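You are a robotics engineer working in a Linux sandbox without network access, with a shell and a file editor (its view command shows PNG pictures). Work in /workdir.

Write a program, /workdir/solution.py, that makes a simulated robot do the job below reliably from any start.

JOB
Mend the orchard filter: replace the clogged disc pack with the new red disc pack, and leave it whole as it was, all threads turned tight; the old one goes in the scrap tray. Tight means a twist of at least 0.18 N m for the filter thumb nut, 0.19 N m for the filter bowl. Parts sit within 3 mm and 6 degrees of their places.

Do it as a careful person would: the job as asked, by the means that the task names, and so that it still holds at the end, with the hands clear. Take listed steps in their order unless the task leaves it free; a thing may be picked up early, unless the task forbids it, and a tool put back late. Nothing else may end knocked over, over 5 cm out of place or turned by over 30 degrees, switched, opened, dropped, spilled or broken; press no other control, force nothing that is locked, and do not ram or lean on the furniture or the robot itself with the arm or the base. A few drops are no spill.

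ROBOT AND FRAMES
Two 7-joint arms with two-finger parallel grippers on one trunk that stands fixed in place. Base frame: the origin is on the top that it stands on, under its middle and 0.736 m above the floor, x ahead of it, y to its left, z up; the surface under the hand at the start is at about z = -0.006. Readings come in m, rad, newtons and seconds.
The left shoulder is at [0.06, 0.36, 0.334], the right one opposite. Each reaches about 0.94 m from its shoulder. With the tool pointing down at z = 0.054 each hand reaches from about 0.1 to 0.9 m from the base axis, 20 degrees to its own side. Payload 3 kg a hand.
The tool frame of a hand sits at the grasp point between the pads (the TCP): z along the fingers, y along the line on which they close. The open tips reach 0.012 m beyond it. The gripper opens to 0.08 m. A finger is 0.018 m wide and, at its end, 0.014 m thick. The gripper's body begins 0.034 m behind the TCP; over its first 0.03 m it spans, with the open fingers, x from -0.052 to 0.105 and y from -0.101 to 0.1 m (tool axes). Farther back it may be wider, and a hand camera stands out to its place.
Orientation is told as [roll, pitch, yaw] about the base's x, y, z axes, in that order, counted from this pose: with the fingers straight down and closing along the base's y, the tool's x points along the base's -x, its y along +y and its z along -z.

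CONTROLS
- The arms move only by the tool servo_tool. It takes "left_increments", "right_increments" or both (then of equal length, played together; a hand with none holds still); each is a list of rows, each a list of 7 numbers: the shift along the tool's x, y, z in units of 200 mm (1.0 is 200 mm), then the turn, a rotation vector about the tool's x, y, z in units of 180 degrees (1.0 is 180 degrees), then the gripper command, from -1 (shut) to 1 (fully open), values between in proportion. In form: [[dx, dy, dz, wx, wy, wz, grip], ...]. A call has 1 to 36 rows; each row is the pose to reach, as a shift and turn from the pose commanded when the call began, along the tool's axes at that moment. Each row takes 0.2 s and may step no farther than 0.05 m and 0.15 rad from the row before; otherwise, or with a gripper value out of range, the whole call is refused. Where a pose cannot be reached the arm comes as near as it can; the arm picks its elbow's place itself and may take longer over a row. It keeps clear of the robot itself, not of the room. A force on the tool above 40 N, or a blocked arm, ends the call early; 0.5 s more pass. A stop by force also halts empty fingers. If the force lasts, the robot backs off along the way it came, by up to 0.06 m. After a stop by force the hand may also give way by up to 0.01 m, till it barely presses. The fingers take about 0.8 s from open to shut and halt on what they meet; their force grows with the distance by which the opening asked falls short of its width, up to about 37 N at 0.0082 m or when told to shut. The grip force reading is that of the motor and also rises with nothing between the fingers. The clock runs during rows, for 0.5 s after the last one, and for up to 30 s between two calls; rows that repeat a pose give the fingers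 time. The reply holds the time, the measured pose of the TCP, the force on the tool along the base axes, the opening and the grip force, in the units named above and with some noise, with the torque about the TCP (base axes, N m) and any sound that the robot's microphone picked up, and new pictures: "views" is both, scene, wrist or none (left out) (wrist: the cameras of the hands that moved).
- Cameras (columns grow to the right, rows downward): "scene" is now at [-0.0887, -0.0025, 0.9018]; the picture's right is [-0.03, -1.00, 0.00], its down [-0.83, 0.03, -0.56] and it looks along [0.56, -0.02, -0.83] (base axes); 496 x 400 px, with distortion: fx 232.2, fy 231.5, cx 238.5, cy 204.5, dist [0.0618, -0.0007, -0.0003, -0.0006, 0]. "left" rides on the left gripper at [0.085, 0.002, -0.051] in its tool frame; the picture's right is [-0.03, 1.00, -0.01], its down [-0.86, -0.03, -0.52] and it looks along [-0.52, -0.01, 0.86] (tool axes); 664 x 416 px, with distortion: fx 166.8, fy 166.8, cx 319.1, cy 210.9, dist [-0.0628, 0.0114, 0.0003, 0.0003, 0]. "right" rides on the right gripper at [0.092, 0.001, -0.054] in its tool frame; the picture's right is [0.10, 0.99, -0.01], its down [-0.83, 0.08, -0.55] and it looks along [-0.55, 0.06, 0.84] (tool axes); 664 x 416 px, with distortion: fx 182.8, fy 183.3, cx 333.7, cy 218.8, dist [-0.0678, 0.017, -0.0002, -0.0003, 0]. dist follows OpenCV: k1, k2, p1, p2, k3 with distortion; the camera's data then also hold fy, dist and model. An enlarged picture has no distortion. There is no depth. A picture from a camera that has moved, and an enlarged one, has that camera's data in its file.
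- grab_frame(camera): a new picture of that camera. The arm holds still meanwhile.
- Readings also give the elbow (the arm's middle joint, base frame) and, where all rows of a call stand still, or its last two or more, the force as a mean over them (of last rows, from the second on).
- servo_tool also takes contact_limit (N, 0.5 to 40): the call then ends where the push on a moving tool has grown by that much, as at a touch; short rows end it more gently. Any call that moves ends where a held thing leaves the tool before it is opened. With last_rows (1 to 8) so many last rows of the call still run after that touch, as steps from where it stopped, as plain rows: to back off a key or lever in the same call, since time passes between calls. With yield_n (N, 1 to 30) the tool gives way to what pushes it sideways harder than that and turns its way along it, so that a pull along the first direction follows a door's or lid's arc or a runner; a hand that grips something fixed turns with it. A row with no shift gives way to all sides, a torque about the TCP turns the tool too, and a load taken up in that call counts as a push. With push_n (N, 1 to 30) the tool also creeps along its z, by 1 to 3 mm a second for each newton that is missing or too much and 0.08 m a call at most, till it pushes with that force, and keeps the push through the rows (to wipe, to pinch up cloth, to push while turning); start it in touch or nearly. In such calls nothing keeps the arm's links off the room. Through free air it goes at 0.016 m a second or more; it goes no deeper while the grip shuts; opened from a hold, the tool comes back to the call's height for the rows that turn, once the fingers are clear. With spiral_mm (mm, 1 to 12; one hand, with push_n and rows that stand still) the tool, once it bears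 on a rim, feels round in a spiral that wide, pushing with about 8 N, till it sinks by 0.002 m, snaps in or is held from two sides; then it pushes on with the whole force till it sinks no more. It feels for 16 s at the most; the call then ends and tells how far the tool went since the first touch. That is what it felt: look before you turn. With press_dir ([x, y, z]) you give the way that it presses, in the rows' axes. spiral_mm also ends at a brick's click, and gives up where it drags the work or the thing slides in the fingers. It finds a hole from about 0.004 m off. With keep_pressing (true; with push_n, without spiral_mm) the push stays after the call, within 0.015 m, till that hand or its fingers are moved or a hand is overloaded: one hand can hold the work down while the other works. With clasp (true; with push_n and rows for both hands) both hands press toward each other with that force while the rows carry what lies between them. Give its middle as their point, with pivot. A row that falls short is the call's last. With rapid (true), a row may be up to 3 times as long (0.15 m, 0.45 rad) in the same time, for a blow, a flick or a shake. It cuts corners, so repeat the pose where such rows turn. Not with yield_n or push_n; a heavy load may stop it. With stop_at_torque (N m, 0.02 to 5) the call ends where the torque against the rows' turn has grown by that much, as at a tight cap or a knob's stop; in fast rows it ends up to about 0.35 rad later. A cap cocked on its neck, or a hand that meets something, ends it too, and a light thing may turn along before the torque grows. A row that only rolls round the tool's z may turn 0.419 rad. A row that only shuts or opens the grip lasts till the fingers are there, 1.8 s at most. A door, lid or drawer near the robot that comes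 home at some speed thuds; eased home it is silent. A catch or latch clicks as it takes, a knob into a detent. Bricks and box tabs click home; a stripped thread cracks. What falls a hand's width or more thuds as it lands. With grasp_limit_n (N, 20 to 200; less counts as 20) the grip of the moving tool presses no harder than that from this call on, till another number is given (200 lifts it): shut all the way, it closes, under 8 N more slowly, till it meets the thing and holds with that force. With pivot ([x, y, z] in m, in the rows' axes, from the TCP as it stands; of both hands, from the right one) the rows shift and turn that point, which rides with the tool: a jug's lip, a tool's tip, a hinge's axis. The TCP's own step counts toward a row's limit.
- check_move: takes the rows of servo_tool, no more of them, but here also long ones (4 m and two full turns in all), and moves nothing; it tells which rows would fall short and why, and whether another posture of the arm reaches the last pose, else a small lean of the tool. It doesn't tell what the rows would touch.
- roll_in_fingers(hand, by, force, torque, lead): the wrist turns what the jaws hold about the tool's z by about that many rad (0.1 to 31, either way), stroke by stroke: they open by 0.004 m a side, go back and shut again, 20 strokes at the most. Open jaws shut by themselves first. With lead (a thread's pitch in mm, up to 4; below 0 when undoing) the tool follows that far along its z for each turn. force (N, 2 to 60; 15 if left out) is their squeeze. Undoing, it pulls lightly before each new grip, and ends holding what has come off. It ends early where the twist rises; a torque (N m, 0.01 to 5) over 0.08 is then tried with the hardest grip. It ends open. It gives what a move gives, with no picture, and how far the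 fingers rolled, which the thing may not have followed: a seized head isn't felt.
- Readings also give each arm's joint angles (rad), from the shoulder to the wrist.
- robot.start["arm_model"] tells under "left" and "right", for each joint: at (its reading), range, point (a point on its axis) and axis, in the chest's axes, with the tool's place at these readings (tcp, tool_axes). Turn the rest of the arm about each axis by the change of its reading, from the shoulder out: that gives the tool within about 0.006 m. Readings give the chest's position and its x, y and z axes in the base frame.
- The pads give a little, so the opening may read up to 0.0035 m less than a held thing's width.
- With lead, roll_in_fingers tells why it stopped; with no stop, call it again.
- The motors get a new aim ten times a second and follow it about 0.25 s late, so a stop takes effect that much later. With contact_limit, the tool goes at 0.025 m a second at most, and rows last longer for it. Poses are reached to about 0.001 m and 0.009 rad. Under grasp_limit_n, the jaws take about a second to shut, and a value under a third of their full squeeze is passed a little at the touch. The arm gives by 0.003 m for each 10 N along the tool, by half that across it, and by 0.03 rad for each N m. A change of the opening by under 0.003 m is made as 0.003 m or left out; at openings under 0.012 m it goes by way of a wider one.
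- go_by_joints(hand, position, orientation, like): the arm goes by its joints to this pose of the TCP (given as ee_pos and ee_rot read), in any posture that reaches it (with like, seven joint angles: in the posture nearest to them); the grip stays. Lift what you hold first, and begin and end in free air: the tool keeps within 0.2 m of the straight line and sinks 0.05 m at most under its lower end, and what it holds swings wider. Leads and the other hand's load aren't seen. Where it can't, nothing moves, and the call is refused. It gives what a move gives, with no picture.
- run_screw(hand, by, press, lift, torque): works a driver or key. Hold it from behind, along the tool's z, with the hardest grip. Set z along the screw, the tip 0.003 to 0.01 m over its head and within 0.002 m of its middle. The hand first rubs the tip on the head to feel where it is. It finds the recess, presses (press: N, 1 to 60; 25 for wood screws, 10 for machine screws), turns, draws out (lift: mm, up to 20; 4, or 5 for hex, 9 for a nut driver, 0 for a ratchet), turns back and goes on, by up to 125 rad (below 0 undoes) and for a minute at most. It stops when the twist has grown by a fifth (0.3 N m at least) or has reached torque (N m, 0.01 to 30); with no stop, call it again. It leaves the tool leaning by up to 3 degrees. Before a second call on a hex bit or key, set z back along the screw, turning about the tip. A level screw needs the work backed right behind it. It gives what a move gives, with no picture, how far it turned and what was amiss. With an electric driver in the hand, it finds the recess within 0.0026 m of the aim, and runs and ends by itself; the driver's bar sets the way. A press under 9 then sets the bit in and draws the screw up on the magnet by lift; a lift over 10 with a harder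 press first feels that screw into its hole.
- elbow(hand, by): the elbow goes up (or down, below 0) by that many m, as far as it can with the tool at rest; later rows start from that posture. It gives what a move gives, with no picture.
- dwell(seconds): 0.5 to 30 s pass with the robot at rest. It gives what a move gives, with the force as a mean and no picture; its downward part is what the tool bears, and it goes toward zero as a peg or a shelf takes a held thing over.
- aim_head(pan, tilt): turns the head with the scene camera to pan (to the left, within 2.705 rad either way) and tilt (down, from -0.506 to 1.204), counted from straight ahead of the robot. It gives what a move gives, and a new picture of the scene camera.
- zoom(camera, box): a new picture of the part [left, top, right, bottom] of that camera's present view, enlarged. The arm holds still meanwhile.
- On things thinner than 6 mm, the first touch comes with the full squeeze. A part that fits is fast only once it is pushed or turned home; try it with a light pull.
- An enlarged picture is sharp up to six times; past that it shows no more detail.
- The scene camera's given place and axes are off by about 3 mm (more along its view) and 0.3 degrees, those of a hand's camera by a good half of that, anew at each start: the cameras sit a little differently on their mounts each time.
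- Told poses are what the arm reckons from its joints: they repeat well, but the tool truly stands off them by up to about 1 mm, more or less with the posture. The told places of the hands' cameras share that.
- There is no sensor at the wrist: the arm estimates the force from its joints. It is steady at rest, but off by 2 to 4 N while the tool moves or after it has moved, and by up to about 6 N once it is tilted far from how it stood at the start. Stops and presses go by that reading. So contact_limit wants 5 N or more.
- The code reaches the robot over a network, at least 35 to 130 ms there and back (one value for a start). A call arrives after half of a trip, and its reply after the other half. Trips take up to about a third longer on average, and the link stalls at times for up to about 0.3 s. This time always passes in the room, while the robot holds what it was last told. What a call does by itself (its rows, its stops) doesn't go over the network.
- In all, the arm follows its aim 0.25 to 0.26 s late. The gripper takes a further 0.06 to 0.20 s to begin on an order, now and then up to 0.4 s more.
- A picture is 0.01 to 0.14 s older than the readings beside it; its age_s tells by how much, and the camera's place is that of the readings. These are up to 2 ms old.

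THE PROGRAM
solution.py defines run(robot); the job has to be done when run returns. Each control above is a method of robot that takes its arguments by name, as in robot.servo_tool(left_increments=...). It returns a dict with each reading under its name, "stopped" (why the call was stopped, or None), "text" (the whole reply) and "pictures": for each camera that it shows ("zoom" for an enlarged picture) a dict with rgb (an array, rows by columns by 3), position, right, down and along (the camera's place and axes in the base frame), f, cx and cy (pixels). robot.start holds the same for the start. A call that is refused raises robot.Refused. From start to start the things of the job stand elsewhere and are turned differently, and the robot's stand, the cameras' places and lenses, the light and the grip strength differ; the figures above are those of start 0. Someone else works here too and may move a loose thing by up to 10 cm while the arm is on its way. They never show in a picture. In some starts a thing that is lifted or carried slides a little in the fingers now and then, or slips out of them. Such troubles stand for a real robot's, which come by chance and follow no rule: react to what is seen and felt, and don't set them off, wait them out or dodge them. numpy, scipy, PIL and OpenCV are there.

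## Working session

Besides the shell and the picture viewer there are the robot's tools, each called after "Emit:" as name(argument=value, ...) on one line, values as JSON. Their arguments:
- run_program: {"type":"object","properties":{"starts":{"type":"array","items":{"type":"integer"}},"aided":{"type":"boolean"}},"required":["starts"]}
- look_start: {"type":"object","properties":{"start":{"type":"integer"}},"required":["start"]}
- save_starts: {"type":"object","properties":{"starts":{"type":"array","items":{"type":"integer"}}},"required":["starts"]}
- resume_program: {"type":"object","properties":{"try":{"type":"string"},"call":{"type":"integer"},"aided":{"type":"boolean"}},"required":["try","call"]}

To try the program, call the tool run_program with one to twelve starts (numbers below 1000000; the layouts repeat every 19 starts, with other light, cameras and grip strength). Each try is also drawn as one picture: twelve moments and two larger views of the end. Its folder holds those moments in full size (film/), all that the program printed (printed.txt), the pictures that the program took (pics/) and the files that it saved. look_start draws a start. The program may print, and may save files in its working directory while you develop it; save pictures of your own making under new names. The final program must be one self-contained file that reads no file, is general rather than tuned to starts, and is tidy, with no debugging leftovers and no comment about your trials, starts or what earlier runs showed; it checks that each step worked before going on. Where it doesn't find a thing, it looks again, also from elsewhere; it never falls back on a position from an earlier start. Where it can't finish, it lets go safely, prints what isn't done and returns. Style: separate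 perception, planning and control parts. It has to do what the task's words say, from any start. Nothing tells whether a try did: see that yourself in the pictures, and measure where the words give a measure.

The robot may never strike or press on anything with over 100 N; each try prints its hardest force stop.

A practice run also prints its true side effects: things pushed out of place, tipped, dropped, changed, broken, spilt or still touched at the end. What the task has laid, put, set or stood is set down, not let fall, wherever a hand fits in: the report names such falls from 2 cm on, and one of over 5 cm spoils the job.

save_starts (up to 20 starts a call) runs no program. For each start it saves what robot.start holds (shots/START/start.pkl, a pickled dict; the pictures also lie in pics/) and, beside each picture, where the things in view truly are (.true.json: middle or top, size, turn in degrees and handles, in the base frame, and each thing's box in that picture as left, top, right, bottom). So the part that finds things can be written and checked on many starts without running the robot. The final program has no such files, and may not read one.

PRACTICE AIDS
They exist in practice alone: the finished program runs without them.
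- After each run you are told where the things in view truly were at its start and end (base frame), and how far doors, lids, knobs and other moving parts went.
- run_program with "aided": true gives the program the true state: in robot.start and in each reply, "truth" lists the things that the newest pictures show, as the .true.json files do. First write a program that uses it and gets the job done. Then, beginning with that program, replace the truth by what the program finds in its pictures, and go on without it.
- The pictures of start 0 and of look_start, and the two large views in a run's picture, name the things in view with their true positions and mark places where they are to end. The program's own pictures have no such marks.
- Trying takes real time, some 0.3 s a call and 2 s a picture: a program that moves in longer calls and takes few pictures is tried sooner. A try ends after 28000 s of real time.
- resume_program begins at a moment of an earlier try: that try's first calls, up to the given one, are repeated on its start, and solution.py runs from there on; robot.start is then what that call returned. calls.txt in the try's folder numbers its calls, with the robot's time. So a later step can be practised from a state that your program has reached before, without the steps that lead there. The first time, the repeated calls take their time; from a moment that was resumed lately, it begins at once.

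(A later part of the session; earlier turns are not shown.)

```bash
cd /workdir && grep -v "PRED\|UNCLEAR\|check:" runs/086_start6013/dev.log | cut -c1-170 | head -150; cat dev/x_shift.py
```

```text
[0 0] get_ready
[4 11] survey
[6 16]    at [ 400. -600.  420.] yaw 0 tilt 0 gaps  q [ 0.1 -0.6 -0.6  2.3 -0.3  1.3 -0.3]
[9 23]    at [ 550. -250.  260.] yaw 90 tilt 30 gaps [62. 62. 49.  4.] q [ 0.6  0.1 -0.2  2.2 -0.5  1.2 -0.9]
[11 24]    find_pads  [0.97] [-3.  -0.5  0.2] 0.0s
[14 29]    at [481.  89. 192.] yaw 60 tilt 0 gaps [159. 159. 159. 159.] q [ 0.9  0.2 -0.1  1.8  0.   1.1 -0.2]
[16 29]    find_upright bowl [0.97] off [-9.9  0.  -3.2] lean 0.0 ERR [-0.5 -0.5 -0.2] lean 0.0/0 0.1s
[16 29] survey
[19 36]    at [ 400. -600.  420.] yaw 0 tilt 0 gaps [167. 167. 167. 167.] q [ 0.3 -0.6 -0.7  2.3 -0.4  1.4 -0.3]
[20 36] remove bowl
[20 36] take_off bowl
[22 42] elbow     elbow [-0.3 -0.5 -0.2  2.3 -0.1  1.3 -0.5] None
[25 51]    at [471.  89. 193.] yaw 125 tilt 0 gaps [159. 159. 159. 159.] q [ 0.5  0.2  0.4  1.9 -0.1  1.1 -1.3]
[27 52]    find_upright bowl [0.98] off [ 0.8  0.3 -4.5] lean 0.0 ERR [ 0.2 -0.3 -0.3] lean 0.0/0 0.1s
[35 63] unscrew bowl
[45 85]     servo_tool stopped in row 2 (right hand): TOUCH z 199.4 F [-0.1 -1.4  1.1] Tz 0.1 w 0.0309
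[54 101]    find_held bowl [0.83, 0.83] hold [ 0.3 -0.   6.1] tilt -0.1 (was [-0.4 -0.2  6.7] 0.1) ERR [ 0.1 -0.1  0.2] lean 0.1/0 0.5s
[54 101] park bowl
[55 103] elbow     elbow [ 0.1  0.3  0.8  1.9 -0.2  1.1 -3.3] None
[58 113]    at [360. -19. 137.] yaw 30 tilt -0 gaps [96. 88. 58. 58.] q [ 0.2 -0.   0.7  2.5  0.   0.6  0.3]
[59 116]     servo_tool stopped in row 13 (right hand): TOUCH z 136.1 F [-1.  -1.4  3.3] Tz 0.2 w 0.0309
[61 118] remove thumb nut
[61 118] take_off thumb nut
[64 123]    at [472.  90. 160.] yaw 125 tilt 0 gaps [126. 126.  72.  54.] q [ 0.2  0.4  0.7  2.  -0.3  0.9 -1.1]
[66 124]    find_upright thumb nut [0.99] off [-0.4  0.2 -4.9] lean 0.0 ERR [-0.1 -0.1  0.4] lean 0.0/0 0.1s
[70 130] unscrew thumb nut
[88 168]     servo_tool stopped in row 2 (right hand): TOUCH z 163.4 F [-1.4 -3.7  0.6] Tz -0.06 w 0.0286
[94 178]     servo_tool stopped in row 2 (right hand): TOUCH z 165.8 F [-1.1 -1.6  1.6] Tz 0.21 w 0.0278
[100 188]     servo_tool stopped in row 2 (right hand): TOUCH z 166.9 F [-0.5 -0.4 -0.6] Tz 0.03 w 0.0278
[109 201]    find_held thumb nut [0.93, 0.93] hold [0.1 0.  8.3] tilt -0.2 (was [-0.3 -0.2  6.3] -0.0) ERR [ 0.3 -0.4  0.4] lean 0.5/0 0.4s
[109 201] park thumb nut
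[110 204] elbow     elbow [ 0.2  0.4  0.7  2.  -0.3  0.9 -3.3] None
[112 209]    at [300. 220.  18.] yaw 180 tilt -0 gaps [29. 19. 19.  6.] q [ 0.8  0.7  0.4  1.9 -0.4  0.6 -1.7]
[113 212]     servo_tool stopped in row 13 (right hand): TOUCH z 16.5 F [-1.6 -0.4  2. ] Tz 0.02 w 0.0282
[115 214] remove collar
[115 214] take_off collar
[118 220]    at [472.  90. 149.] yaw 60 tilt 0 gaps [115.  74.  56.  56.] q [ 0.8  0.3  0.1  2.  -0.   0.8 -0.2]
[120 221]    find_upright collar [0.99] off [-0.2 -0.3 -1.2] lean 0.0 ERR [-0.3 -0.4  0. ] lean 0.0/0 0.1s
[122 222]    read_packs  [] ['clogged disc pack', 'yellow disc pack', 'blue disc pack'] 0.0s
[130 233]    find_held collar [0.95, 0.95] hold [-0.8  0.1  9.4] tilt -0.3 (was [ 0.2 -0.1  9.5] -0.1) ERR [0.2 0.1 0.1] lean 0.3/0 0.3s
[130 233] park collar
[132 239]    at [621.  19.  14.] yaw 120 tilt -0 gaps [ 1.  1. -8. -9.] q [ 0.4  0.8  0.2  1.7 -0.2  0.7 -1.4]
[133 242]     servo_tool stopped in row 12 (right hand): TOUCH z 14.4 F [-1.6  0.   2.1] Tz 0.11 w 0.0406
[135 244] remove blue disc pack
[135 244] take_off blue disc pack
[138 249]    at [472.  90. 131.] yaw 55 tilt 0 gaps [98. 56. 38. 38.] q [ 0.7  0.4  0.2  2.  -0.1  0.8 -0.1]
[140 250]    find_upright blue disc pack [0.95] off [-0.2 -0.4  0. ] lean 0.0 ERR [-0.3 -0.4  0. ] lean 0.0/0 0.1s
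[150 263]    find_held blue disc pack [0.75, 0.71] hold [-1.2  0.   7.7] tilt -0.4 (was [-0.1  0.5  7.7] -0.2) ERR [0.3 0.3 0.2] lean 0.2/0 0.2s
[150 263] park blue disc pack
[152 268]    at [ 759. -120.   19.] yaw 0 tilt -0 gaps [45. 42. 41.  8.] q [ 0.4  0.9 -0.1  1.3  0.1  0.9  0.3]
[153 272]     servo_tool stopped in row 12 (right hand): TOUCH z 18.9 F [-1.8  0.3  1.6] Tz -0.02 w 0.0403
[155 274] remove yellow disc pack
[155 274] take_off yellow disc pack
[159 280]    at [472.  90. 109.] yaw 125 tilt 42 gaps [47. 47. 27.  9.] q [ 0.9  0.5  0.2  1.7 -0.8  1.3 -0.8]
[161 281]    find_upright yellow disc pack [0.99] off [ 0.6 -0.2  0.5] lean 0.0 ERR [ 0.5 -0.3  0.6] lean 0.0/0 0.1s
[171 296]    find_held yellow disc pack [0.84, 0.83] hold [-5.1 -0.   5.2] tilt 42.9 (was [-4.5 -0.6  5.2] 42.1) ERR [0.4 0.2 0.7] lean 0.8/0 0.2s
[171 296] park yellow disc pack
[173 301]    at [ 540. -200.   18.] yaw 60 tilt 43 gaps [2. 2. 2. 2.] q [ 0.5  0.7 -0.1  1.9 -0.4  1.3 -0.4]
[174 304]     servo_tool stopped in row 11 (right hand): TOUCH z 18.5 F [-2.6 -3.3  0.7] Tz 0.22 w 0.0411
[176 306] discard
[176 306] take_off clogged disc pack
[179 310]    at [472.  90.  87.] yaw 120 tilt 42 gaps [25. 25. 25.  5.] q [ 0.8  0.6  0.2  1.7 -0.7  1.4 -0.7]
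[181 311]    find_upright clogged disc pack [0.93] off [ 0.5 -0.1  0.2] lean 0.0 ERR [ 0.4 -0.2  0.2] lean 0.0/0 0.1s
[192 328]    find_held clogged disc pack [0.82, 0.82] hold [-5.4  0.   5.2] tilt 42.6 (was [-4.1  0.3  5.8] 42.0) ERR [ 0.4 -0.3 -0.1] lean 0.6/0 0.3s
[195 336]    at [205. 155.  26.] yaw 30 tilt 35 gaps [   8. -219. -231. -244.] q [1.  0.6 0.2 1.9 0.3 1.2 0.5]
[196 339]     servo_tool stopped in row 14 (right hand): TOUCH z 25.0 F [ 0.6 -2.2  1.4] Tz 0.01 w 0.041
[200 342]    find_loose clogged disc pack [0.85, 0.9] off [ 0.  -1.3 11.5] lean 1.5 ERR [ 0.1 -0.4  0.3] lean 1.5/0 2.2s
[200 342]    find_again clogged disc pack [0.85, 0.9] off [ 0.  -1.3 -2.4] lean 1.5 ERR [ 0.1 -0.4  0.3] lean 1.5/0 2.2s
[202 349]    at [472.  90. 191.] yaw 120 tilt 42 gaps [129. 129. 119. 109.] q [ 0.8  0.6  0.2  1.7 -0.8  1.4 -0.7]
[202 349] survey
[205 356]    at [ 400. -600.  420.] yaw 0 tilt 0 gaps [168. 168. 168. 168.] q [ 0.  -0.6 -0.5  2.3 -0.3  1.3 -0.4]
[206 356] install red disc pack
[206 356] pick_up red disc pack
[210 367]    at [581. -30. 112.] yaw 120 tilt 30 gaps [65. 65. 65. 65.] q [ 0.7  0.6  0.   1.8 -0.7  1.  -0.9]
[212 368]    find_loose red disc pack [0.84, 0.93] off [ 1.2  0.6 18.8] lean 1.3 ERR [ 0.4 -0.4  1. ] lean 1.3/0 2.0s
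[214 374]    at [607. -72.  28.] yaw 125 tilt 42 gaps [ 12.   6.  -5. -34.] q [ 0.7  0.7 -0.1  1.9 -0.9  0.9 -0.8]
[216 375]    find_loose red disc pack [0.92, 0.95] off [ 0.3  0.1 10.6] lean 0.0 ERR [ 0.7 -0.3  0.1] lean 0.0/0 2.2s
[216 375]    find_again red disc pack [0.92, 0.95] off [ 0.3  0.1 -0.9] lean 0.0 ERR [ 0.7 -0.3  0.1] lean 0.0/0 2.2s
[226 388]    find_held red disc pack [0.85, 0.85] hold [-6.2 -0.   7. ] tilt 42.7 (was [-6.2 -0.2  7.2] 42.2) ERR [ 0.5 -0.3  0.7] lean 0.5/0 0.3s
[226 388] INJECT shift 0.014
[226 388] put_on red disc pack
[228 392]    at [470. 104.  88.] yaw 135 tilt 43 gaps [26. 26. 26. -8.] q [ 0.9  0.5  0.1  1.8 -0.8  1.2 -0.9]
[230 393]    find_held red disc pack [0.84, 0.83] hold [-6.1 -0.   6.9] tilt 43.2 (was [-6.2 -0.   7. ] 42.7) ERR [ 0.1 -0.7  0.4] lean 0.3/1 0.2s
[236 399]     servo_tool stopped in row 4 (right hand): TOUCH z 176.7 F [-2.8 -1.2  1.9] Tz 0.35 w 0.0406
[237 416]     servo_tool the right tool went since the first touch: [0.002, 0.0022, 0.0] z 176.4 F [-6.9 -0.4  9.3] Tz 0.36 w 0.0406
[239 418]    at [470. 104.  88.] yaw 135 tilt 43 gaps [26. 26. 26. -8.] q [ 1.   0.5  0.2  1.7 -0.8  1.3 -0.9]
[241 418]    find_spindle  [0.3] NONE 0.0s
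[241 418] survey
[243 424]    OFFAIM mm [ 8.1 -2.2 -4.1] mrad [  1.5  -2.9 -14.8] F [-0.9 -0.5 -0.3] q [ 0.4 -0.3 -0.3  2.4 -0.3  1.3 -0.7]
[244 425]    OFFAIM mm [ 8.2 -2.2 -4.2] mrad [  2.7  -1.9 -18.7] F [-0.9 -0.1 -0.8] q [ 0.4 -0.3 -0.3  2.4 -0.3  1.3 -0.7]
[245 426] TROUBLE the arm was held up
[246 427] install red disc pack
[248 428]    find_held red disc pack [0.84, 0.84] hold [-6.7  0.   6.3] tilt 42.6 (was [-6.1 -0.   6.9] 43.2) ERR [-0.4 -0.2  0.3] lean 25.7/24 0.2s
[248 428] put_on red disc pack
[251 434]    at [471. 103.  88.] yaw 135 tilt 43 gaps [26. 26. 26. -9.] q [ 0.9  0.5  0.1  1.8 -0.8  1.2 -0.9]
[253 435]    find_held red disc pack [0.82, 0.82] hold [-7.3 -0.1  6.1] tilt 42.8 (was [-6.7  0.   6.3] 42.6) ERR [-0.6 -0.1  0.4] lean 0.5/1 0.2s
[259 441]     servo_tool stopped in row 3 (right hand): TOUCH z 176.7 F [-1.9 -0.9  2.9] Tz 0.28 w 0.0405
[260 458]     servo_tool the right tool went since the first touch: [0.0026, -0.0019, 0.0001] z 176.7 F [-0.6  1.2  9.9] Tz 0.34 w 0.0403
[262 460]    at [471. 103.  88.] yaw 135 tilt 43 gaps [26. 26. 26. -9.] q [ 1.   0.5  0.2  1.7 -0.8  1.3 -0.8]
[264 461]    find_spindle  [0.31] NONE 0.0s
[264 461] survey
[267 469]    OFFAIM mm [11.4 -2.  -1.4] mrad [  5.   5. -18.] F [-1.6  1.   0.6] q [ 0.  -0.5 -0.5  2.3 -0.3  1.3 -0.4]
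[268 470]    OFFAIM mm [11.4 -2.  -1.6] mrad [  5.   5. -18.] F [-1.5  0.9  0.5] q [ 0.  -0.5 -0.5  2.3 -0.3  1.3 -0.4]
[269 472] TROUBLE the arm was held up
[270 472] install red disc pack
[272 473]    find_held red disc pack [0.81, 0.81] hold [-7.1 -0.1  6.2] tilt 42.3 (was [-7.3 -0.1  6.1] 42.8) ERR [ 0.1 -0.3  0.5] lean 41.9/41 0.3s
[272 473] put_on red disc pack
[275 482]    at [471. 103.  88.] yaw 135 tilt 42 gaps [26. 26. 26. -8.] q [ 0.9  0.5  0.1  1.8 -0.8  1.2 -0.9]
[277 482]    find_held red disc pack [0.81, 0.81] hold [-7.2 -0.   6.3] tilt 42.6 (was [-7.1 -0.1  6.2] 42.3) ERR [ 0.2 -0.4  0.5] lean 0.3/1 0.3s
[283 488]     servo_tool stopped in row 4 (right hand): TOUCH z 176.8 F [-1.8 -0.8  2.5] Tz 0.31 w 0.0403
[284 506]     servo_tool the right tool went since the first touch: [0.0025, -0.0018, 0.0001] z 176.9 F [-2.1 -0.9  9.4] Tz 0.35 w 0.0403
[286 508]    at [471. 103.  88.] yaw 135 tilt 42 gaps [26. 26. 26. -8.] q [ 1.   0.5  0.2  1.7 -0.8  1.3 -0.8]
[288 508]    find_spindle  [0.35] NONE 0.1s
[288 508] survey
[290 514]    OFFAIM mm [ 9.6 -1.1 -1.5] mrad [  2.4  11.9 -20.5] F [ 0.4 -0.4 -0.1] q [ 0.4 -0.3 -0.3  2.4 -0.3  1.3 -0.7]
[291 515]    OFFAIM mm [ 9.7 -0.8 -1.5] mrad [  2.7  13.9 -21.5] F [ 0.3 -0.8 -0.4] q [ 0.4 -0.3 -0.3  2.4 -0.3  1.3 -0.7]
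[292 516] TROUBLE the arm was held up
[293 517] install red disc pack
[295 518]    find_held red disc pack [0.8, 0.81] hold [-6.9 -0.   6.2] tilt 42.2 (was [-7.2 -0.   6.3] 42.6) ERR [-0.3 -0.   0.9] lean 24.9/24 0.3s
[295 518] put_on red disc pack
[298 524]    at [471. 103.  88.] yaw 135 tilt 42 gaps [26. 26. 26. -8.] q [ 0.9  0.5  0.1  1.8 -0.8  1.2 -0.9]
[300 525]    find_held red disc pack [0.81, 0.81] hold [-7.2 -0.   6.3] tilt 42.7 (was [-6.9 -0.   6.2] 42.2) ERR [ 0.2 -0.5  0.6] lean 0.7/1 0.2s
[306 531]     servo_tool stopped in row 4 (right hand): TOUCH z 176.7 F [-1.8 -1.7  1.6] Tz 0.36 w 0.0403
[307 548]     servo_tool the right tool went since the first touch: [0.0028, -0.0016, 0.0001] z 176.7 F [-0.8  0.2  8.4] Tz 0.29 w 0.0403
[309 550]    at [471. 103.  88.] yaw 135 tilt 42 gaps [26. 26. 26. -8.] q [ 1.   0.5  0.2  1.7 -0.8  1.3 -0.8]
[311 551]    find_spindle  [0.31] NONE 0.0s
[311 551] survey
[314 559]    OFFAIM mm [-8.2 -0.2 -3.3] mrad [5. 5. 8.] F [-1.  -1.  -0.1] q [ 0.  -0.6 -0.5  2.3 -0.3  1.3 -0.4]
[315 560]    OFFAIM mm [-8.1 -0.1 -3.5] mrad [5. 5. 8.] F [-1.1 -1.2  0.2] q [ 0.  -0.6 -0.5  2.3 -0.3  1.3 -0.4]
[316 562] TROUBLE the arm was held up
[317 562] install red disc pack
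[319 563]    find_held red disc pack [0.82, 0.8] hold [-6.7  0.   6.6] tilt 42.3 (was [-7.2 -0.   6.3] 42.7) ERR [-0.2  0.2  0.3] lean 41.9/40 0.3s
[319 563] put_on red disc pack
[322 572]    at [470. 103.  88.] yaw 135 tilt 42 gaps [26. 26. 26. -8.] q [ 0.9  0.5  0.1  1.8 -0.8  1.2 -0.9]
[324 572]    find_held red disc pack [0.81, 0.81] hold [-6.6  0.   6.6] tilt 42.0 (was [-6.7  0.   6.6] 42.3) ERR [ 0.3 -0.4  0.7] lean 0.3/1 0.2s
[330 578]     servo_tool stopped in row 5 (right hand): TOUCH z 176.9 F [-2.1 -1.4  2.4] Tz 0.39 w 0.0402
[331 595]     servo_tool the right tool went since the first touch: [0.0025, -0.002, 0.0002] z 177.0 F [-0.2  1.1 10.4] Tz 0.28 w 0.0402
[333 598]    at [470. 103.  88.] yaw 135 tilt 42 gaps [26. 26. 26. -8.] q [ 1.   0.5  0.2  1.7 -0.8  1.3 -0.8]
[335 598]    find_spindle  [0.28] NONE 0.1s
[335 598] survey
[337 604]    OFFAIM mm [ 8.4 -2.  -1.9] mrad [  5.1   2.  -16.8] F [-0.7  0.2  0.1] q [ 0.4 -0.3 -0.3  2.4 -0.3  1.3 -0.7]
[338 605]    OFFAIM mm [ 8.7 -1.5 -1.7] mrad [  5.7   4.  -18.7] F [ 0.1 -0.2  0.7] q [ 0.4 -0.3 -0.3  2.4 -0.3  1.3 -0.7]
[339 606] TROUBLE the arm was held up
[340 607] install red disc pack
[342 608]    find_held red disc pack [0.79, 0.79] hold [-6.7  0.   6.7] tilt 41.6 (was [-6.6  0.   6.6] 42.0) ERR [-0.5 -0.6  0.1] lean 24.5/23 0.3s
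[342 608] put_on red disc pack
[345 614]    at [470. 103.  89.] yaw 135 tilt 42 gaps [27. 27. 27. -8.] q [ 0.9  0.5  0.1  1.8 -0.8  1.2 -0.9]
[347 615]    find_held red disc pack [0.81, 0.81] hold [-6.7  0.   6.7] tilt 41.8 (was [-6.7  0.   6.7] 41.6) ERR [-0.3 -0.5  0.8] lean 0.4/2 0.2s
[352 620]     servo_tool stopped in row 4 (right hand): TOUCH z 176.7 F [-2.2 -0.3  2.5] Tz 0.3 w 0.0402
[353 637]     servo_tool the right tool went since the first touch: [0.0014, 0.003, 0.0] z 176.8 F [-4.5 -0.8 10.4] Tz 0.24 w 0.0402
# on odd-looking starts, spoil the believed place of the filter before the first put_on of some parts
_po=Job.put_on; _DONE=set()
def _po2(s,part):
    if s.bench.places[HEAD].p[1]>0.04 or _DONE:
        e={RED:0.014,BLUE:0.035,NUT:0.006,BOWL:0.008}.get(part)
        if e and part not in _DONE:
            _DONE.add(part); s.bench.shift_filter(e*heading(len(_DONE)*1.7)); log('INJECT shift',e)
    return _po(s,part)
Job.put_on=_po2
```

```bash
cd /workdir && cat src/70_control.py
```

```text
# ==================================================================================================
# Control
# ==================================================================================================

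TOUCH = 6           # N, at which a careful move ends
HOVER = 0.05
ATTEMPTS = 12
STAY = (np.zeros(3), np.zeros(3))
ASIDE = tool_pose([0.40, -0.60, 0.42], 0, 0)
IDLE = tool_pose([-0.04, 0.85, 0.45], 100 * DEGREE, 0)


class Trouble(Exception):
    """A step has not worked out."""


class NoRoom(Trouble):
    """The arm can take none of the poses that would serve."""


class Arm:
    """Moves one arm and keeps its latest readings."""

    def __init__(self, robot, side):
        self.robot, self.side = robot, side
        self.reply = robot.start
        self.linkage = Linkage(robot.start["arm_model"][side], robot.start["chest position"])
        self.aim = self.pose        # the pose last commanded
        self.opening = WIDE_OPEN    # the opening last commanded

    def reading(self, name):
        return self.reply[f"{self.side}_{name}"]

    @property
    def pose(self):
        turned = Rotation.from_euler("xyz", self.reading("ee_rot")).as_matrix()
        return Pose(self.reading("ee_pos"), turned @ FINGERS_DOWN)

    @property
    def on_aim(self):
        return self.aim.is_near(self.pose, 0.008, 0.04)

    @property
    def angles(self):
        return np.array(self.reading("joint angles"))

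    @property
    def wrist(self):
        return self.angles[6]

    def _rows(self, steps):
        grip = 2 * self.opening / WIDE_OPEN - 1
        rows = [[*shift / 0.2, *rotation / math.pi, grip] for shift, rotation in steps]
        return {f"{self.side}_increments": np.array(rows).tolist()}

    def _play(self, steps, **options):
        """Plays steps from the aim, and tells whether they all ran."""
        self.reply = self.robot.servo_tool(**self._rows(steps), **options)
        stopped = self.reply["stopped"] or ""
        shift, rotation = steps[-1]
        self.aim = self.aim @ Pose(shift, turn(rotation))
        if not stopped and not self.on_aim:
            self.reply = self.robot.dwell(seconds=0.5)
        if not stopped and self.on_aim:
            return True
        self.aim = self.aim.at_height(self.pose.p[2]) if "row's line" in stopped else self.pose
        if "left the tool" in stopped:
            raise Trouble("a part slipped out of the fingers")
        return False

    def follow(self, path, **options):
        """Moves through the poses, and tells whether it got to the end."""
        return all(self._play(self.aim.steps_along(path[k:k + 22]), **options)
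                   for k in range(0, len(path), 22))

    def can_follow(self, path):
        stride = math.ceil(len(path) / 36)
        rows = self._rows(self.aim.steps_along(path[::-stride][::-1]))
        return f"{self.side} hand would fall short" not in self.robot.check_move(**rows)

    def travel(self, path):
        if not self.follow(path):
            raise Trouble("the arm was held up")

    def move(self, tool, step=0.02):
        self.travel(glide(self.aim, tool, step))

    def rise(self, height):
        self.move(self.aim.shifted(height * UP))

    def feel_to(self, z, limit=TOUCH):
        """Moves straight up or down to that height, and tells whether a touch ended it sooner."""
        goal = self.aim.at_height(z)
        near = goal.shifted(np.clip(self.aim.p[2] - z, 0, 0.01) * UP)
        path = glide(self.aim, near, 0.005) + glide(near, goal, 0.002)
        return not self.follow(path, contact_limit=limit)

    def wiggle_down(self):
        """Feels round for a hole while pressing down, and presses into it."""
        self._play([STAY, STAY], push_n=2 * TOUCH, spiral_mm=3,
                   press_dir=(-UP @ self.aim.R).tolist())
        self.aim = self.pose

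    def wipe(self, shift):
        """From a touch, presses down a little and moves by a level shift as far as goes easily."""
        start = self.aim.shifted(-0.0015 * UP)
        self.follow([start, *glide(start, start.shifted(shift), 0.005)], contact_limit=4 * TOUCH)

    def centre(self, place, point=(0, 0, 0)):
        """Works off the arm's slack until a point in the tool's frame is right over the place."""
        for gain in (1.0, 0.6, 0.5, 0.5):
            error = (place - self.pose @ point) * LEVEL
            if np.linalg.norm(error) < 0.00035:
                break
            self.move(self.aim.shifted(gain * error))

    def keep_elbow_up(self):
        if abs(self.angles[2]) > 0.7:
            self.reply = self.robot.elbow(hand=self.side, by=0.1)
            self.aim = self.pose

    def untangle(self):
        """Goes up and then aside by the joints, back into the kind of posture it started in."""
        self.move(self.aim.at_height(ASIDE.p[2]))
        self.reply = self.robot.go_by_joints(
            hand=self.side, position=ASIDE.p.tolist(), orientation=[0, 0, 0],
            like=self.robot.start[f"{self.side}_joint angles"])
        self.aim = self.pose

    def roll(self, angle, pitch=0.0, **options):
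        """Turns about the tool's z, following a thread, and tells whether it got to the end."""
        angles = np.linspace(0, angle, math.ceil(abs(angle) / 0.4 + 0.01) + 1)[1:]
        return self._play([(a * pitch / (2 * math.pi) * UP, a * UP) for a in angles], **options)

    def mean_twist(self, angle):
        """Turns in small steps and gives the mean of the torque readings, as each is rough."""
        twists = []
        for _ in range(10):
            self.roll(angle / 10)
            twists.append(self.reading("torque")[2])
        return np.mean(twists)

    def open_to(self, opening):
        self.opening = opening
        self.rest()

    def rest(self):
        self._play([STAY])

    def is_empty(self):
        return self.opening > 0 or self.reading("grip_width") < 0.006

    def holds(self, width):
        return not self.is_empty() and abs(self.reading("grip_width") - width + 0.001) < 0.004


class Eyes:
    """Takes enlarged pictures and makes up for the cameras' being off their told places."""

    def __init__(self, robot, arm):
        self.robot, self.arm = robot, arm
        self.scene_camera = Camera(robot.start["pictures"]["scene"])
        self.hand_camera = Camera(robot.start["pictures"][arm.side])
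        self.hand_camera.pose = arm.pose.inverse() @ self.hand_camera.pose
        self.mount = self.hand_camera.pose      # where the hand camera truly sits on the tool
        self.scene_error = np.zeros(3)

    def from_head(self, points):
        reply = self.robot.zoom(camera="scene", box=self.scene_camera.box_round(points))
        picture = Picture(reply["pictures"]["zoom"])
        picture.pose = picture.pose.shifted(-self.scene_error)
        picture.balance()
        return picture

    def from_hand(self, points):
        self.arm.rest()
        box = self.hand_camera.box_round(self.arm.pose.inverse() @ points)
        picture = Picture(self.robot.zoom(camera=self.arm.side, box=box)["pictures"]["zoom"])
        picture.pose = self.arm.pose @ self.mount
        return picture

    def calibrate(self):
        """Finds out where the hand camera sits by a look at the open fingers."""
        picture = self.from_hand(self.arm.pose @ block(rectangle(0.02, 0.115), -0.01, 0.012))
        pads = find_pads(picture, self.arm.pose)
        if pads is not None:
            self.mount = pads.inverse() @ self.mount
        return pads is not None
```

```bash
cd /workdir && grep -v "PRED\|UNCLEAR\|check:" runs/086_start6013/dev.log | cut -c1-170 | sed -n 150,290p; sed -n 228,250p runs/086_start6013/calls.txt | cut -c1-260
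```

```text
[353 637]     servo_tool the right tool went since the first touch: [0.0014, 0.003, 0.0] z 176.8 F [-4.5 -0.8 10.4] Tz 0.24 w 0.0402
[355 639]    at [470. 103.  89.] yaw 135 tilt 42 gaps [27. 27. 27. -8.] q [ 1.   0.5  0.2  1.7 -0.8  1.3 -0.8]
[357 640]    find_spindle  [0.31] NONE 0.0s
[357 640] survey
[360 648]    at [ 400. -600.  420.] yaw 0 tilt 0 gaps [168. 168. 168. 168.] q [ 0.  -0.5 -0.5  2.3 -0.3  1.3 -0.4]
[361 648] TROUBLE the filter is not where it stood
[362 652] install red disc pack
[364 652]    find_held red disc pack [0.8, 0.8] hold [-6.7  0.   6.7] tilt 41.6 (was [-6.7  0.   6.7] 41.8) ERR [-0.5  0.4  0.4] lean 41.6/40 0.2s
[364 652] put_on red disc pack
[367 660]    at [471.  90.  88.] yaw -15 tilt 42 gaps [27. 27. 27. 17.] q [0.6 0.6 0.1 1.6 0.5 1.4 0.8]
[369 661]    find_held red disc pack [0.77, 0.78] hold [-6.7  0.   6.7] tilt 41.4 (was [-6.7  0.   6.7] 41.6) ERR [-0.3  0.4  0.6] lean 0.2/1 0.2s
[372 668]     servo_tool stopped in row 22 (right hand): TOUCH z 89.1 F [ 0.1 -0.1  2.1] Tz 0.1 w 0.0402
[377 677]    at [472.  90.  87.] yaw 120 tilt 42 gaps [25. 25. 25.  5.] q [ 0.8  0.6  0.3  1.7 -0.8  1.4 -0.7]
[379 678]    find_upright red disc pack [0.94] off [ 0.7 -0.5  0.5] lean 0.0 ERR [0.2 0.  0.5] lean 0.0/0 0.1s
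[379 678] install yellow disc pack
[379 678] pick_up yellow disc pack
[382 682]    at [ 540. -150.  111.] yaw 90 tilt 30 gaps [109. 109. 109. 106.] q [ 0.5  0.5  0.2  2.  -0.6  1.1 -0.6]
[384 682]    find_loose yellow disc pack [0.85, 0.94] off [-0.8 -1.4 11.3] lean 1.3 ERR [-0.4 -0.1  0.5] lean 1.3/0 2.1s
[386 687]    at [ 540. -201.   19.] yaw 85 tilt 42 gaps [5. 5. 5. 3.] q [ 0.4  0.6  0.1  2.  -0.7  1.1 -0.5]
[388 688]    find_loose yellow disc pack [0.91, 0.94] off [ 0.4  0.  11.2] lean 0.0 ERR [ 0.  -0.   0.2] lean 0.0/0 2.2s
[388 688]    find_again yellow disc pack [0.91, 0.94] off [ 0.4  0.  -0.3] lean 0.0 ERR [ 0.  -0.   0.2] lean 0.0/0 2.2s
[398 700]    find_held yellow disc pack [0.85, 0.85] hold [-6.  -0.   6.4] tilt 43.0 (was [-6.  -0.2  6.8] 42.1) ERR [-0.1  0.2  0.2] lean 1.0/0 0.3s
[398 700] put_on yellow disc pack
[400 705]    at [472.  89. 110.] yaw 120 tilt 43 gaps [47. 47. 47. 28.] q [ 0.8  0.6  0.3  1.7 -0.8  1.5 -0.7]
[402 706]    find_held yellow disc pack [0.84, 0.84] hold [-6.1  0.   6.4] tilt 43.0 (was [-6.  -0.   6.4] 43.0) ERR [-0.2 -0.3  0.3] lean 0.0/1 0.3s
[405 713]     servo_tool stopped in row 19 (right hand): TOUCH z 110.4 F [-2.3 -2.1  2.5] Tz 0.42 w 0.0406
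[410 717]    at [472.  90. 109.] yaw 125 tilt 42 gaps [47. 47. 27.  9.] q [ 0.8  0.5  0.3  1.7 -0.8  1.4 -0.8]
[412 718]    find_upright yellow disc pack [0.98] off [0.8 0.1 0.8] lean 0.0 ERR [ 0.4 -0.4  0.8] lean 0.0/0 0.1s
[412 718] install blue disc pack
[412 718] pick_up blue disc pack
[415 722]    at [718. -96. 111.] yaw 150 tilt 30 gaps [101. 101. 101.  94.] q [ 0.3  0.6  0.1  1.8 -1.   0.6 -1.3]
[417 723]    find_loose blue disc pack [0.88, 0.94] off [-0.2 -0.4 11.5] lean 1.1 ERR [ 0.7 -0.1  0.6] lean 1.1/0 2.1s
[419 728]    at [ 761. -121.   20.] yaw 170 tilt 0 gaps [30. 30. 30.  9.] q [-0.   1.   0.5  1.3 -0.5  0.9 -2.4]
[421 729]    find_loose blue disc pack [0.84, 0.84] off [-0.1  0.2 10.7] lean 0.0 ERR [ 0.6  0.  -0.1] lean 0.0/0 2.1s
[421 729]    find_again blue disc pack [0.84, 0.84] off [-0.1  0.2 -0.7] lean 0.0 ERR [ 0.6  0.  -0.1] lean 0.0/0 2.1s
[431 742]    find_held blue disc pack [0.75, 0.82] hold [-0.5  0.   8.2] tilt -0.3 (was [-0.3 -0.9  8.4] -0.0) ERR [-0.3  0.6 -0.1] lean 0.1/0 0.3s
[431 742] INJECT shift 0.035
[431 742] put_on blue disc pack
[433 747]    at [438.  80. 131.] yaw 150 tilt -0 gaps [43. 25. 25. 25.] q [ 0.2  0.3  0.7  2.1 -0.3  0.8 -1.6]
[435 748]    find_held blue disc pack [0.74, 0.72] hold [-0.5  0.   8.3] tilt -0.3 (was [-0.5  0.   8.2] -0.3) ERR [-0.3 -0.5  0.3] lean 0.3/0 0.3s
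[438 754]     servo_tool stopped in row 16 (right hand): TOUCH z 130.9 F [-1.6 -0.7  1.7] Tz 0.28 w 0.0408
[439 755]     servo_tool heard: thud z 130.8 F [-1.1 -0.7  1.3] Tz 0.27 w 0.0568
[443 759]    at [438.  81. 131.] yaw 125 tilt 0 gaps [43. 25. 25. 25.] q [ 0.3  0.3  0.6  2.1 -0.3  0.8 -1.1]
[445 760]    find_upright blue disc pack [0.27] NONE 0.1s
[445 760] survey
[448 767]    at [ 400. -600.  420.] yaw 0 tilt 0 gaps [168. 168. 168. 168.] q [-0.6 -0.5 -0.   2.3 -0.   1.3 -0.6]
[449 767] TROUBLE the blue disc pack is not to be seen on the filter
[450 771] install blue disc pack
[454 780]    at [472.  89. 131.] yaw 75 tilt 0 gaps [98. 98. 56. 38.] q [ 0.2  0.5  0.7  2.  -0.4  0.9 -0.2]
[456 781]    find_upright blue disc pack [0.51] NONE 0.1s
[456 781] pick_up blue disc pack
[458 783] elbow     elbow [ 0.3  0.4  0.6  2.  -0.3  0.8 -0.3] None
[460 786]    at [428. 114. 192.] yaw 150 tilt 30 gaps [154. 154.  93.  82.] q [ 0.5  0.4  0.6  2.  -0.9  1.1 -0.9]
[462 787]    find_loose blue disc pack [0.26, 0.35] NONE 2.3s
[464 791]    at [428. 114. 260.] yaw 150 tilt 30 gaps [222. 208. 161. 150.] q [ 0.5  0.3  0.6  2.  -0.8  1.1 -1.1]
[469 799]    at [ 400. -600.  420.] yaw 0 tilt 0 gaps [168. 168. 168. 168.] q [-0.4 -0.5 -0.2  2.3 -0.1  1.3 -0.5]
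[473 806]    at [188.  -1. 216.] yaw 45 tilt 30 gaps [150.  85.  30.  18.] q [0.1 0.1 1.1 2.3 0.1 1.3 0.3]
[475 807]    find_loose blue disc pack [0.28, 0.87] off [ 1.8  0.6 16. ] lean 90.0 ERR [ 0.1 -0.6 -4. ] lean 90.0/90 2.4s
[476 811] elbow     elbow [0.1 0.1 1.1 2.3 0.1 1.3 0.3] None
[476 811] TROUBLE the arm has no room to get there
[477 812] elbow     elbow [0.1 0.1 1.1 2.3 0.1 1.3 0.3] None
[479 814]    at [157. -31.  50.] yaw 60 tilt 52 gaps [  18.  -74. -117. -187.] q [ 0.3  0.5  0.9  2.3 -0.2  1.5  0.4]
[482 816]    find_again blue disc pack [0.8] off [0.6 0.4 4.4] lean 89.7 ERR [ 0.6 -0.2  0.4] lean 89.7/90 0.1s
[484 821]     servo_tool stopped in row 17 (right hand): TOUCH z 54.9 F [-1.5 -2.1  0.4] Tz 0.24 w 0.0
[485 824] TROUBLE the blue disc pack had to be slid into the open
[488 827] install blue disc pack
[488 827] pick_up blue disc pack
[490 829] elbow     elbow [ 0.7  0.5  0.4  2.1 -0.1  1.5  0.2] None
[492 832]    at [204.  14. 114.] yaw 45 tilt 30 gaps [ 69.  49.  30. -72.] q [0.7 0.4 0.4 2.2 0.  1.1 0.3]
[494 832]    find_loose blue disc pack [0.29, 0.9] off [ 4.7 -8.  25.4] lean 89.8 ERR [-0.1 -0.5 -0.6] lean 89.8/90 2.2s
[496 837]    at [176. -24.  26.] yaw 64 tilt 50 gaps [   4.   -9. -125. -158.] q [ 0.7  0.5  0.5  2.2 -0.1  1.3  0.2]
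[498 838]    find_again blue disc pack [0.9] off [ 0.8  1.2 -5.4] lean 89.8 ERR [ 0.7  0.7 -6. ] lean 89.8/90 0.1s
[504 847] park blue disc pack
[504 847] TROUBLE the arm has no room to get there
[507 857]    at [368. 225.  32.] yaw 270 tilt 0 gaps [49. 49. 18. 18.] q [ 0.3  1.   0.9  1.7 -0.9  0.9 -3.1]
[508 860]     servo_tool stopped in row 10 (right hand): TOUCH z 34.5 F [-1.9 -1.6  1.2] Tz 0.17 w 0.0218
[510 862] TROUBLE the blue disc pack did not sit well in the fingers
[512 864] install blue disc pack
[512 864] pick_up blue disc pack
[514 867] elbow     elbow [ 1.   0.6  0.1  1.8 -0.1  0.8 -3.6] None
[517 870]    at [319. 214. 114.] yaw 195 tilt 30 gaps [ 91.  91.  91. -41.] q [ 2.1  0.6 -0.8  2.2 -0.1  0.3 -1.9]
[519 871]    find_loose blue disc pack [0.25, 0.34] NONE 2.2s
[520 875] elbow     elbow [ 1.6  0.5 -0.4  2.1 -0.8  0.4 -1.4] None
[523 878]    at [317. 226. 260.] yaw 180 tilt 30 gaps [165. 145. 106.  86.] q [ 1.8  0.3 -0.6  2.  -0.4  0.8 -1.6]
[530 888]    at [412. 238. 111.] yaw -30 tilt 30 gaps [73. 73. 73. 54.] q [ 1.   0.8 -0.2  1.5  0.8  1.1  1. ]
[532 889]    find_loose blue disc pack [0.3, 0.97] off [-1.9 -1.4 20.6] lean 89.9 ERR [-0.4  0.5 -0.4] lean 89.9/90 2.1s
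[534 894]    at [359. 262.  21.] yaw -0 tilt -8 gaps [12. 12.  0. -3.] q [ 1.5  0.8 -0.4  1.7  0.2  0.7  1.1]
[536 895]    find_again blue disc pack [0.83] off [ 0.3 -0.3  0.6] lean 89.7 ERR [-0.1  0.2  0.2] lean 89.7/90 0.1s
[542 903]    find_held blue disc pack [0.8, 0.82] hold [-7.7 -0.   1.8] tilt 80.4 (was [-7.6 -0.   1.5] 81.5) ERR [-0.7  0.1  1. ] lean 88.4/90 0.3s
[542 903] park blue disc pack
[545 913]    at [ 806. -164.   26.] yaw 150 tilt 56 gaps [ 3.  3. -6. -6.] q [ 0.9  1.1 -0.7  1.5 -1.   0.3 -1.1]
[546 916]     servo_tool stopped in row 11 (right hand): TOUCH z 26.9 F [-4.2 -1.9  3.5] Tz 0.49 w 0.0402
[548 918] pick_up blue disc pack
[550 921] elbow     elbow [ 0.6  0.9 -0.3  1.5 -1.4  0.5 -1. ] None
[552 923]    at [ 761. -137.  112.] yaw 150 tilt 30 gaps [112. 112. 112.  86.] q [ 0.4  0.7  0.   1.8 -0.9  0.5 -1.5]
[554 924]    find_loose blue disc pack [0.87, 0.94] off [-4.9 -1.1 11.1] lean 1.1 ERR [ 0.6 -0.1  1. ] lean 1.1/0 2.3s
[557 932]    at [ 800. -163.   20.] yaw 5 tilt 0 gaps [ 30.  30.   8. -38.] q [ 0.3  1.  -0.1  1.1  0.1  1.   0.1]
[559 933]    find_loose blue disc pack [0.83, 0.83] off [-0.3  0.1 10.8] lean 0.0 ERR [ 0.3 -0.   0.4] lean 0.0/0 2.2s
[559 933]    find_again blue disc pack [0.83, 0.83] off [-0.3  0.1 -0.6] lean 0.0 ERR [ 0.3 -0.   0.4] lean 0.0/0 2.2s
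[569 946]    find_held blue disc pack [0.75, 0.75] hold [-0.2  0.   8.1] tilt 0.9 (was [ 0.1 -0.6  7.8] 0.1) ERR [-0.1  0.5  0.1] lean 0.8/0 0.3s
[569 946] put_on blue disc pack
[571 952]    at [471.  89. 131.] yaw 45 tilt 1 gaps [98. 58. 40. 40.] q [ 0.6  0.3  0.2  2.  -0.1  0.9  0.1]
[573 953]    find_held blue disc pack [0.74, 0.73] hold [-0.2  0.1  8.1] tilt 0.7 (was [-0.2  0.   8.1] 0.9) ERR [ 0.2 -0.2  0.1] lean 0.1/0 0.3s
[579 961]     servo_tool stopped in row 15 (right hand): TOUCH z 130.7 F [-1.   0.3  1.9] Tz 0.03 w 0.041
[584 966]    at [472.  89. 131.] yaw 75 tilt 0 gaps [98. 98. 56. 38.] q [ 0.5  0.4  0.3  2.  -0.2  0.8 -0.4]
[586 967]    find_upright blue disc pack [0.95] off [-0.2  0.3  0.3] lean 0.0 ERR [ 0.4 -0.2  0.3] lean 0.0/0 0.1s
[586 967] install collar
[586 967] pick_up collar
[589 971]    at [577.  44. 178.] yaw 150 tilt 30 gaps [130. 120. 120. 120.] q [ 0.6  0.5  0.3  1.9 -0.9  0.9 -1.2]
[591 972]    find_loose collar [0.87, 0.93] off [0.6 0.1 5.5] lean 2.2 ERR [ 1.2 -0.4  0.5] lean 2.2/0 1.9s
[593 977]    at [621.  20.  14.] yaw 125 tilt 0 gaps [ 0.  0. -9. -9.] q [ 0.3  0.8  0.3  1.7 -0.3  0.7 -1.4]
[595 978]    find_loose collar [0.89, 0.9] off [-0.6 -0.3  5.2] lean 0.0 ERR [ 0.6 -0.7 -0.1] lean 0.0/0 2.1s
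[595 978]    find_again collar [0.89, 0.9] off [-0.6 -0.3 -0.6] lean 0.0 ERR [ 0.6 -0.7 -0.1] lean 0.0/0 2.1s
[605 991]    find_held collar [0.96, 0.96] hold [-0.6  0.1  9.2] tilt -0.3 (was [-0.8  0.3  9.5] -0.1) ERR [0.5 0.3 0.1] lean 0.3/0 0.3s
[605 991] put_on collar
[607 995]    at [472.  89. 148.] yaw 135 tilt -0 gaps [115. 115.  60.  42.] q [ 0.3  0.4  0.5  2.  -0.2  0.9 -1.4]
[609 995]    find_held collar [0.95, 0.95] hold [-0.6  0.1  9.2] tilt -0.3 (was [-0.6  0.1  9.2] -0.3) ERR [ 0.2 -0.   0.1] lean 0.2/0 0.3s
[615 1003]     servo_tool stopped in row 12 (right hand): TOUCH z 148.3 F [ 1.3 -1.7  3. ] Tz 0.16 w 0.041
[620 1009]    at [472.  89. 148.] yaw 60 tilt 0 gaps [115.  73.  55.  55.] q [ 0.5  0.4  0.3  2.  -0.2  0.8 -0.1]
[622 1010]    find_upright collar [0.98] off [ 0.1  0.1 -0.1] lean 0.0 ERR [-0.4 -0.4 -0. ] lean 0.0/0 0.1s
[622 1010] install thumb nut
[622 1010] pick_up thumb nut
[625 1014]    at [351. 220. 108.] yaw 0 tilt 30 gaps [70. 70. 70. 61.] q [0.7 0.9 0.3 1.4 0.2 1.2 0.8]
[627 1015]    find_loose thumb nut [0.93, 0.93] off [-0.3  0.2  8.3] lean 0.0 ERR [-0.6  0.2  0.5] lean 0.0/0 1.2s
[629 1021]    at [300. 220.  15.] yaw 80 tilt 0 gaps [17. 17. 17. -8.] q [ 0.8  0.7  0.4  1.9 -0.4  0.6  0. ]
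[631 1022]    find_loose thumb nut [0.99, 0.99] off [ 0.4 -0.4  7.6] lean 0.0 ERR [-0.2 -0.2  0.1] lean 0.0/0 1.3s
[631 1022]    find_again thumb nut [0.99, 0.99] off [ 0.4 -0.4 -0.4] lean 0.0 ERR [-0.2 -0.2  0.1] lean 0.0/0 1.3s
[641 1033]    find_held thumb nut [0.95, 0.95] hold [-0.6  0.   7.2] tilt -0.5 (was [-0.2  0.2  7.2] -0.3) ERR [0.6 0.3 0.7] lean 0.2/0 0.5s
[641 1033] INJECT shift 0.006
[641 1033] put_on thumb nut
[643 1039]    at [474.  83. 159.] yaw 135 tilt -0 gaps [126. 126.  71.  53.] q [ 0.2  0.4  0.7  2.  -0.3  0.9 -1.3]
[645 1039]    find_held thumb nut [0.96, 0.96] hold [-0.6  0.   7.2] tilt -0.5 (was [-0.6  0.   7.2] -0.5) ERR [-0.4 -0.3 -0. ] lean 0.1/0 0.5s
[651 1046]     servo_tool stopped in row 5 (right hand): TOUCH z 171.6 F [ 0.2 -1.3  1. ] Tz 0.23 w 0.029
[652 1053]     servo_tool the right tool went since the first touch: [-0.0018, 0.0055, -0.0051]|stopped in row 2 (right hand): it sank and bears again, or is held from tw
[654 1057]     servo_tool stopped in row 2 (right hand): TOUCH z 166.3 F [0.3 0.1 2.4] Tz 0.12 w 0.029
[657 1060] screw_on thumb nut
[660 1062]    at [474.  84. 159.] yaw 60 tilt 0 gaps [126.  84.  66.  66.] q [ 0.4  0.3  0.4  2.  -0.2  0.9 -0.1]
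[662 1063]    find_upright thumb nut [0.97] off [-2.1  5.9  3.2] lean 0.0 ERR [-0.3 -0.1  0.3] lean 0.0/0 0.1s
[698 1134]     servo_tool stopped in row 13 (right hand): the torque grew by the amount asked; the commanded pose is now the measured one z 157.5 F [1.2 0.8 2.3] Tz 0.05 
[710 1145]     mean twist 0.138 gf 0
[721 1153]     mean twist 0.558 gf 43
228 392.0 s servo_tool
229 392.8 s servo_tool
230 392.8 s zoom
231 394.3 s servo_tool
232 395.0 s servo_tool
233 395.8 s servo_tool
234 396.5 s servo_tool
235 397.3 s servo_tool
236 398.6 s servo_tool
237 415.8 s servo_tool
238 416.2 s check_move
239 417.6 s servo_tool
240 418.3 s servo_tool
241 418.4 s zoom
242 419.0 s check_move
243 424.0 s servo_tool
244 425.0 s dwell
245 426.2 s servo_tool
246 426.9 s servo_tool
247 427.7 s servo_tool
248 427.7 s zoom
249 428.5 s check_move
250 433.4 s servo_tool
```

```bash
cd /workdir && grep "it sank" runs/086_start6013/dev.log | cut -c1-400; grep -v "PRED\|UNCLEAR\|check:" runs/086_start6009/dev.log | cut -c1-200 | sed -n 8,40p; grep "TROUBLE\|INJECT\|OFFAIM" runs/086_start6015/dev.log | cut -c1-170;  grep "TROUBLE\|INJECT\|OFFAIM" runs/086_start6013/dev.log | tail -5| cut -c1-170
```

```text
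[652 1053]     servo_tool the right tool went since the first touch: [-0.0018, 0.0055, -0.0051]|stopped in row 2 (right hand): it sank and bears again, or is held from two sides; the commanded pose is now the measured one z 166.5 F [-0.6 -0.5  3.8] Tz 0.2 w 0.029
[16 28] survey
[18 33]    at [ 400. -600.  420.] yaw 0 tilt 0 gaps [168. 168. 168. 168.] q [-0.2 -0.5 -0.4  2.3 -0.2  1.3 -0.5]
[19 33] remove bowl
[19 33] take_off bowl
[22 44]    at [ 564. -107.  192.] yaw 30 tilt 0 gaps [159. 159. 159. 159.] q [ 0.3  0.1  0.2  2.  -0.   1.  -0. ]
[24 44]    find_upright bowl [0.98] off [ 0.1  0.2 -4.3] lean 0.0 ERR [-0.4 -0.6 -0.4] lean 0.0/0 0.1s
[28 54] unscrew bowl
[41 80]    find_held bowl [0.82, 0.82] hold [-0.2  0.1  5.9] tilt 0.0 (was [ 0.2 -0.   5.7] 0.3) ERR [-0.5 -1.  -0.7] lean 0.0/0 0.5s
[41 80] park bowl
[43 84]     servo_tool heard: thud|stopped in row 9 (right hand): the held thing left the tool; the commanded pose is now the measured one z 206.6 F [-1.1  0.9 -0.1] Tz 0.09 w 0.0
[43 84] TROUBLE a part slipped out of the fingers
[44 85]     servo_tool heard: thud, thud z 206.5 F [-1.4  1.1 -1.1] Tz 0.06 w 0.0
[46 87] remove bowl
[46 87] pick_up bowl
[49 92]    at [ 650. -132.  230.] yaw 135 tilt 30 gaps [165. 165. 149. 131.] q [ 0.3  0.3  0.3  2.  -0.8  0.9 -1.2]
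[51 93]    find_loose bowl [0.13, 0.32] NONE 8.0s
[53 102]    at [ 650. -132.  260.] yaw 135 tilt 30 gaps [203. 203. 203. 203.] q [ 0.2  0.3  0.2  2.  -0.8  0.9 -1.4]
[58 116]    at [ 400. -600.  420.] yaw 0 tilt 0 gaps [168. 168. 168. 168.] q [-0.3 -0.5 -0.2  2.3 -0.1  1.3 -0.5]
[62 152]    at [605. -84. 230.] yaw 135 tilt 30 gaps [182. 182. 173. 173.] q [ 0.4  0.3  0.4  2.  -0.8  1.  -1.1]
[64 153]    find_loose bowl [0.18, 0.62] off [-19.2   0.7  16.4] lean 87.2 ERR [-535.7  -59.7  722.3] lean 87.2/91 8.0s
[66 164]    at [ 682. -108.   25.] yaw 190 tilt -12 gaps [ 2.  2. -1. -1.] q [ 0.   0.9  0.5  1.5 -0.4  1.1 -2.7]
[68 165]    find_loose bowl [0.18, 0.34] NONE 8.0s
[68 165]    find_again bowl [0.18, 0.34] NONE 8.0s
[70 176]    at [635. -89. 230.] yaw 135 tilt 30 gaps [173. 173. 173. 173.] q [ 0.4  0.3  0.3  2.  -0.8  1.  -1.2]
[72 177]    find_loose bowl [0.13, 0.31] NONE 7.8s
[74 187]    at [447.  20. 230.] yaw 120 tilt 30 gaps [157. 137. 127. 127.] q [ 0.6  0.4  0.5  1.9 -0.6  1.3 -0.7]
[76 188]    find_loose bowl [0.28, 0.41] NONE 8.0s
[78 198]    at [565. -15. 260.] yaw 135 tilt 30 gaps [220. 220. 198. 198.] q [ 0.4  0.3  0.4  1.9 -0.7  1.1 -1.2]
[82 209]    at [ 550. -250.  260.] yaw 90 tilt 30 gaps [213. 213. 213. 203.] q [ 0.2  0.1  0.2  2.2 -0.5  1.2 -0.9]
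[86 219]    at [350.   0. 260.] yaw 90 tilt 30 gaps [145. 124.  85.  50.] q [ 0.5  0.1  0.5  2.1 -0.3  1.4 -0.4]
[90 229]    at [ 378. -287.  260.] yaw 15 tilt 30 gaps [169. 149. 119.  94.] q [ 0.1 -0.2  0.1  2.5  0.   1.4 -0. ]
[95 242]    at [402. 163. 260.] yaw 165 tilt 30 gaps [128. 124.  89.  81.] q [ 0.6  0.3  0.6  1.9 -0.8  1.  -1.3]
[102 254]    at [298. 163. 260.] yaw 15 tilt 30 gaps [217. 204. 204. 159.] q [0.7 0.4 0.4 1.7 0.2 1.4 0.7]
[220 380] INJECT shift 0.014
[238 422]    OFFAIM mm [-8.6  1.3 -4.4] mrad [-0.3  3.7 16.8] F [-0.2 -0.5  0.5] q [ 0.4 -0.6 -0.6  2.5 -0.4  1.3 -0.4]
[239 423]    OFFAIM mm [-8.8  1.2 -4.2] mrad [-2.3 -1.3 16.8] F [-0.6 -1.   0.4] q [ 0.4 -0.6 -0.6  2.5 -0.4  1.3 -0.4]
[240 424] TROUBLE the arm was held up
[260 465] TROUBLE the filter is not where it stood
[272 495]    OFFAIM mm [ -5.4  -2.1 -80. ] mrad [ -9.8 -11.8  -9.7] F [-1.5 -1.6  0. ] q [ 0.9  0.6 -0.1  1.9 -0.9  0.7 -1.1]
[273 496]    OFFAIM mm [ -5.4  -2.1 -80. ] mrad [ -9.8 -11.8  -9.7] F [-1.4 -1.7  0. ] q [ 0.9  0.6 -0.1  1.9 -0.9  0.7 -1.1]
[277 499] TROUBLE the red disc pack did not find its seat
[351 593] INJECT shift 0.035
[372 624] TROUBLE the blue disc pack is not to be seen on the filter
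[461 764] TROUBLE the blue disc pack was not down on its seat
[530 852] INJECT shift 0.006
[629 1018] INJECT shift 0.008
[640 1043]    OFFAIM mm [ -4.    1.2 -78. ] mrad [ 4.  -1.9 -1.8] F [-0.3  0.   2.9] q [ 0.7  0.5  0.   1.8 -0.   0.9 -0.3]
[641 1044]    OFFAIM mm [ -4.    1.2 -78. ] mrad [ 5.  -1.9 -1.8] F [-0.4  0.   2.7] q [ 0.7  0.5  0.   1.8 -0.   0.9 -0.3]
[510 862] TROUBLE the blue disc pack did not sit well in the fingers
[641 1033] INJECT shift 0.006
[746 1198] INJECT shift 0.008
[753 1218]    OFFAIM mm [ -7.3  -3.9 -78.5] mrad [ 11.9 -17.5 -16.9] F [-0.5  1.2  4.5] q [ 0.4  0.4  0.4  2.  -0.2  0.8 -0.4]
[754 1219]    OFFAIM mm [ -7.3  -3.9 -78.5] mrad [ 11.8 -17.5 -18.9] F [-0.5  1.3  4.6] q [ 0.4  0.4  0.4  2.  -0.2  0.8 -0.4]
```

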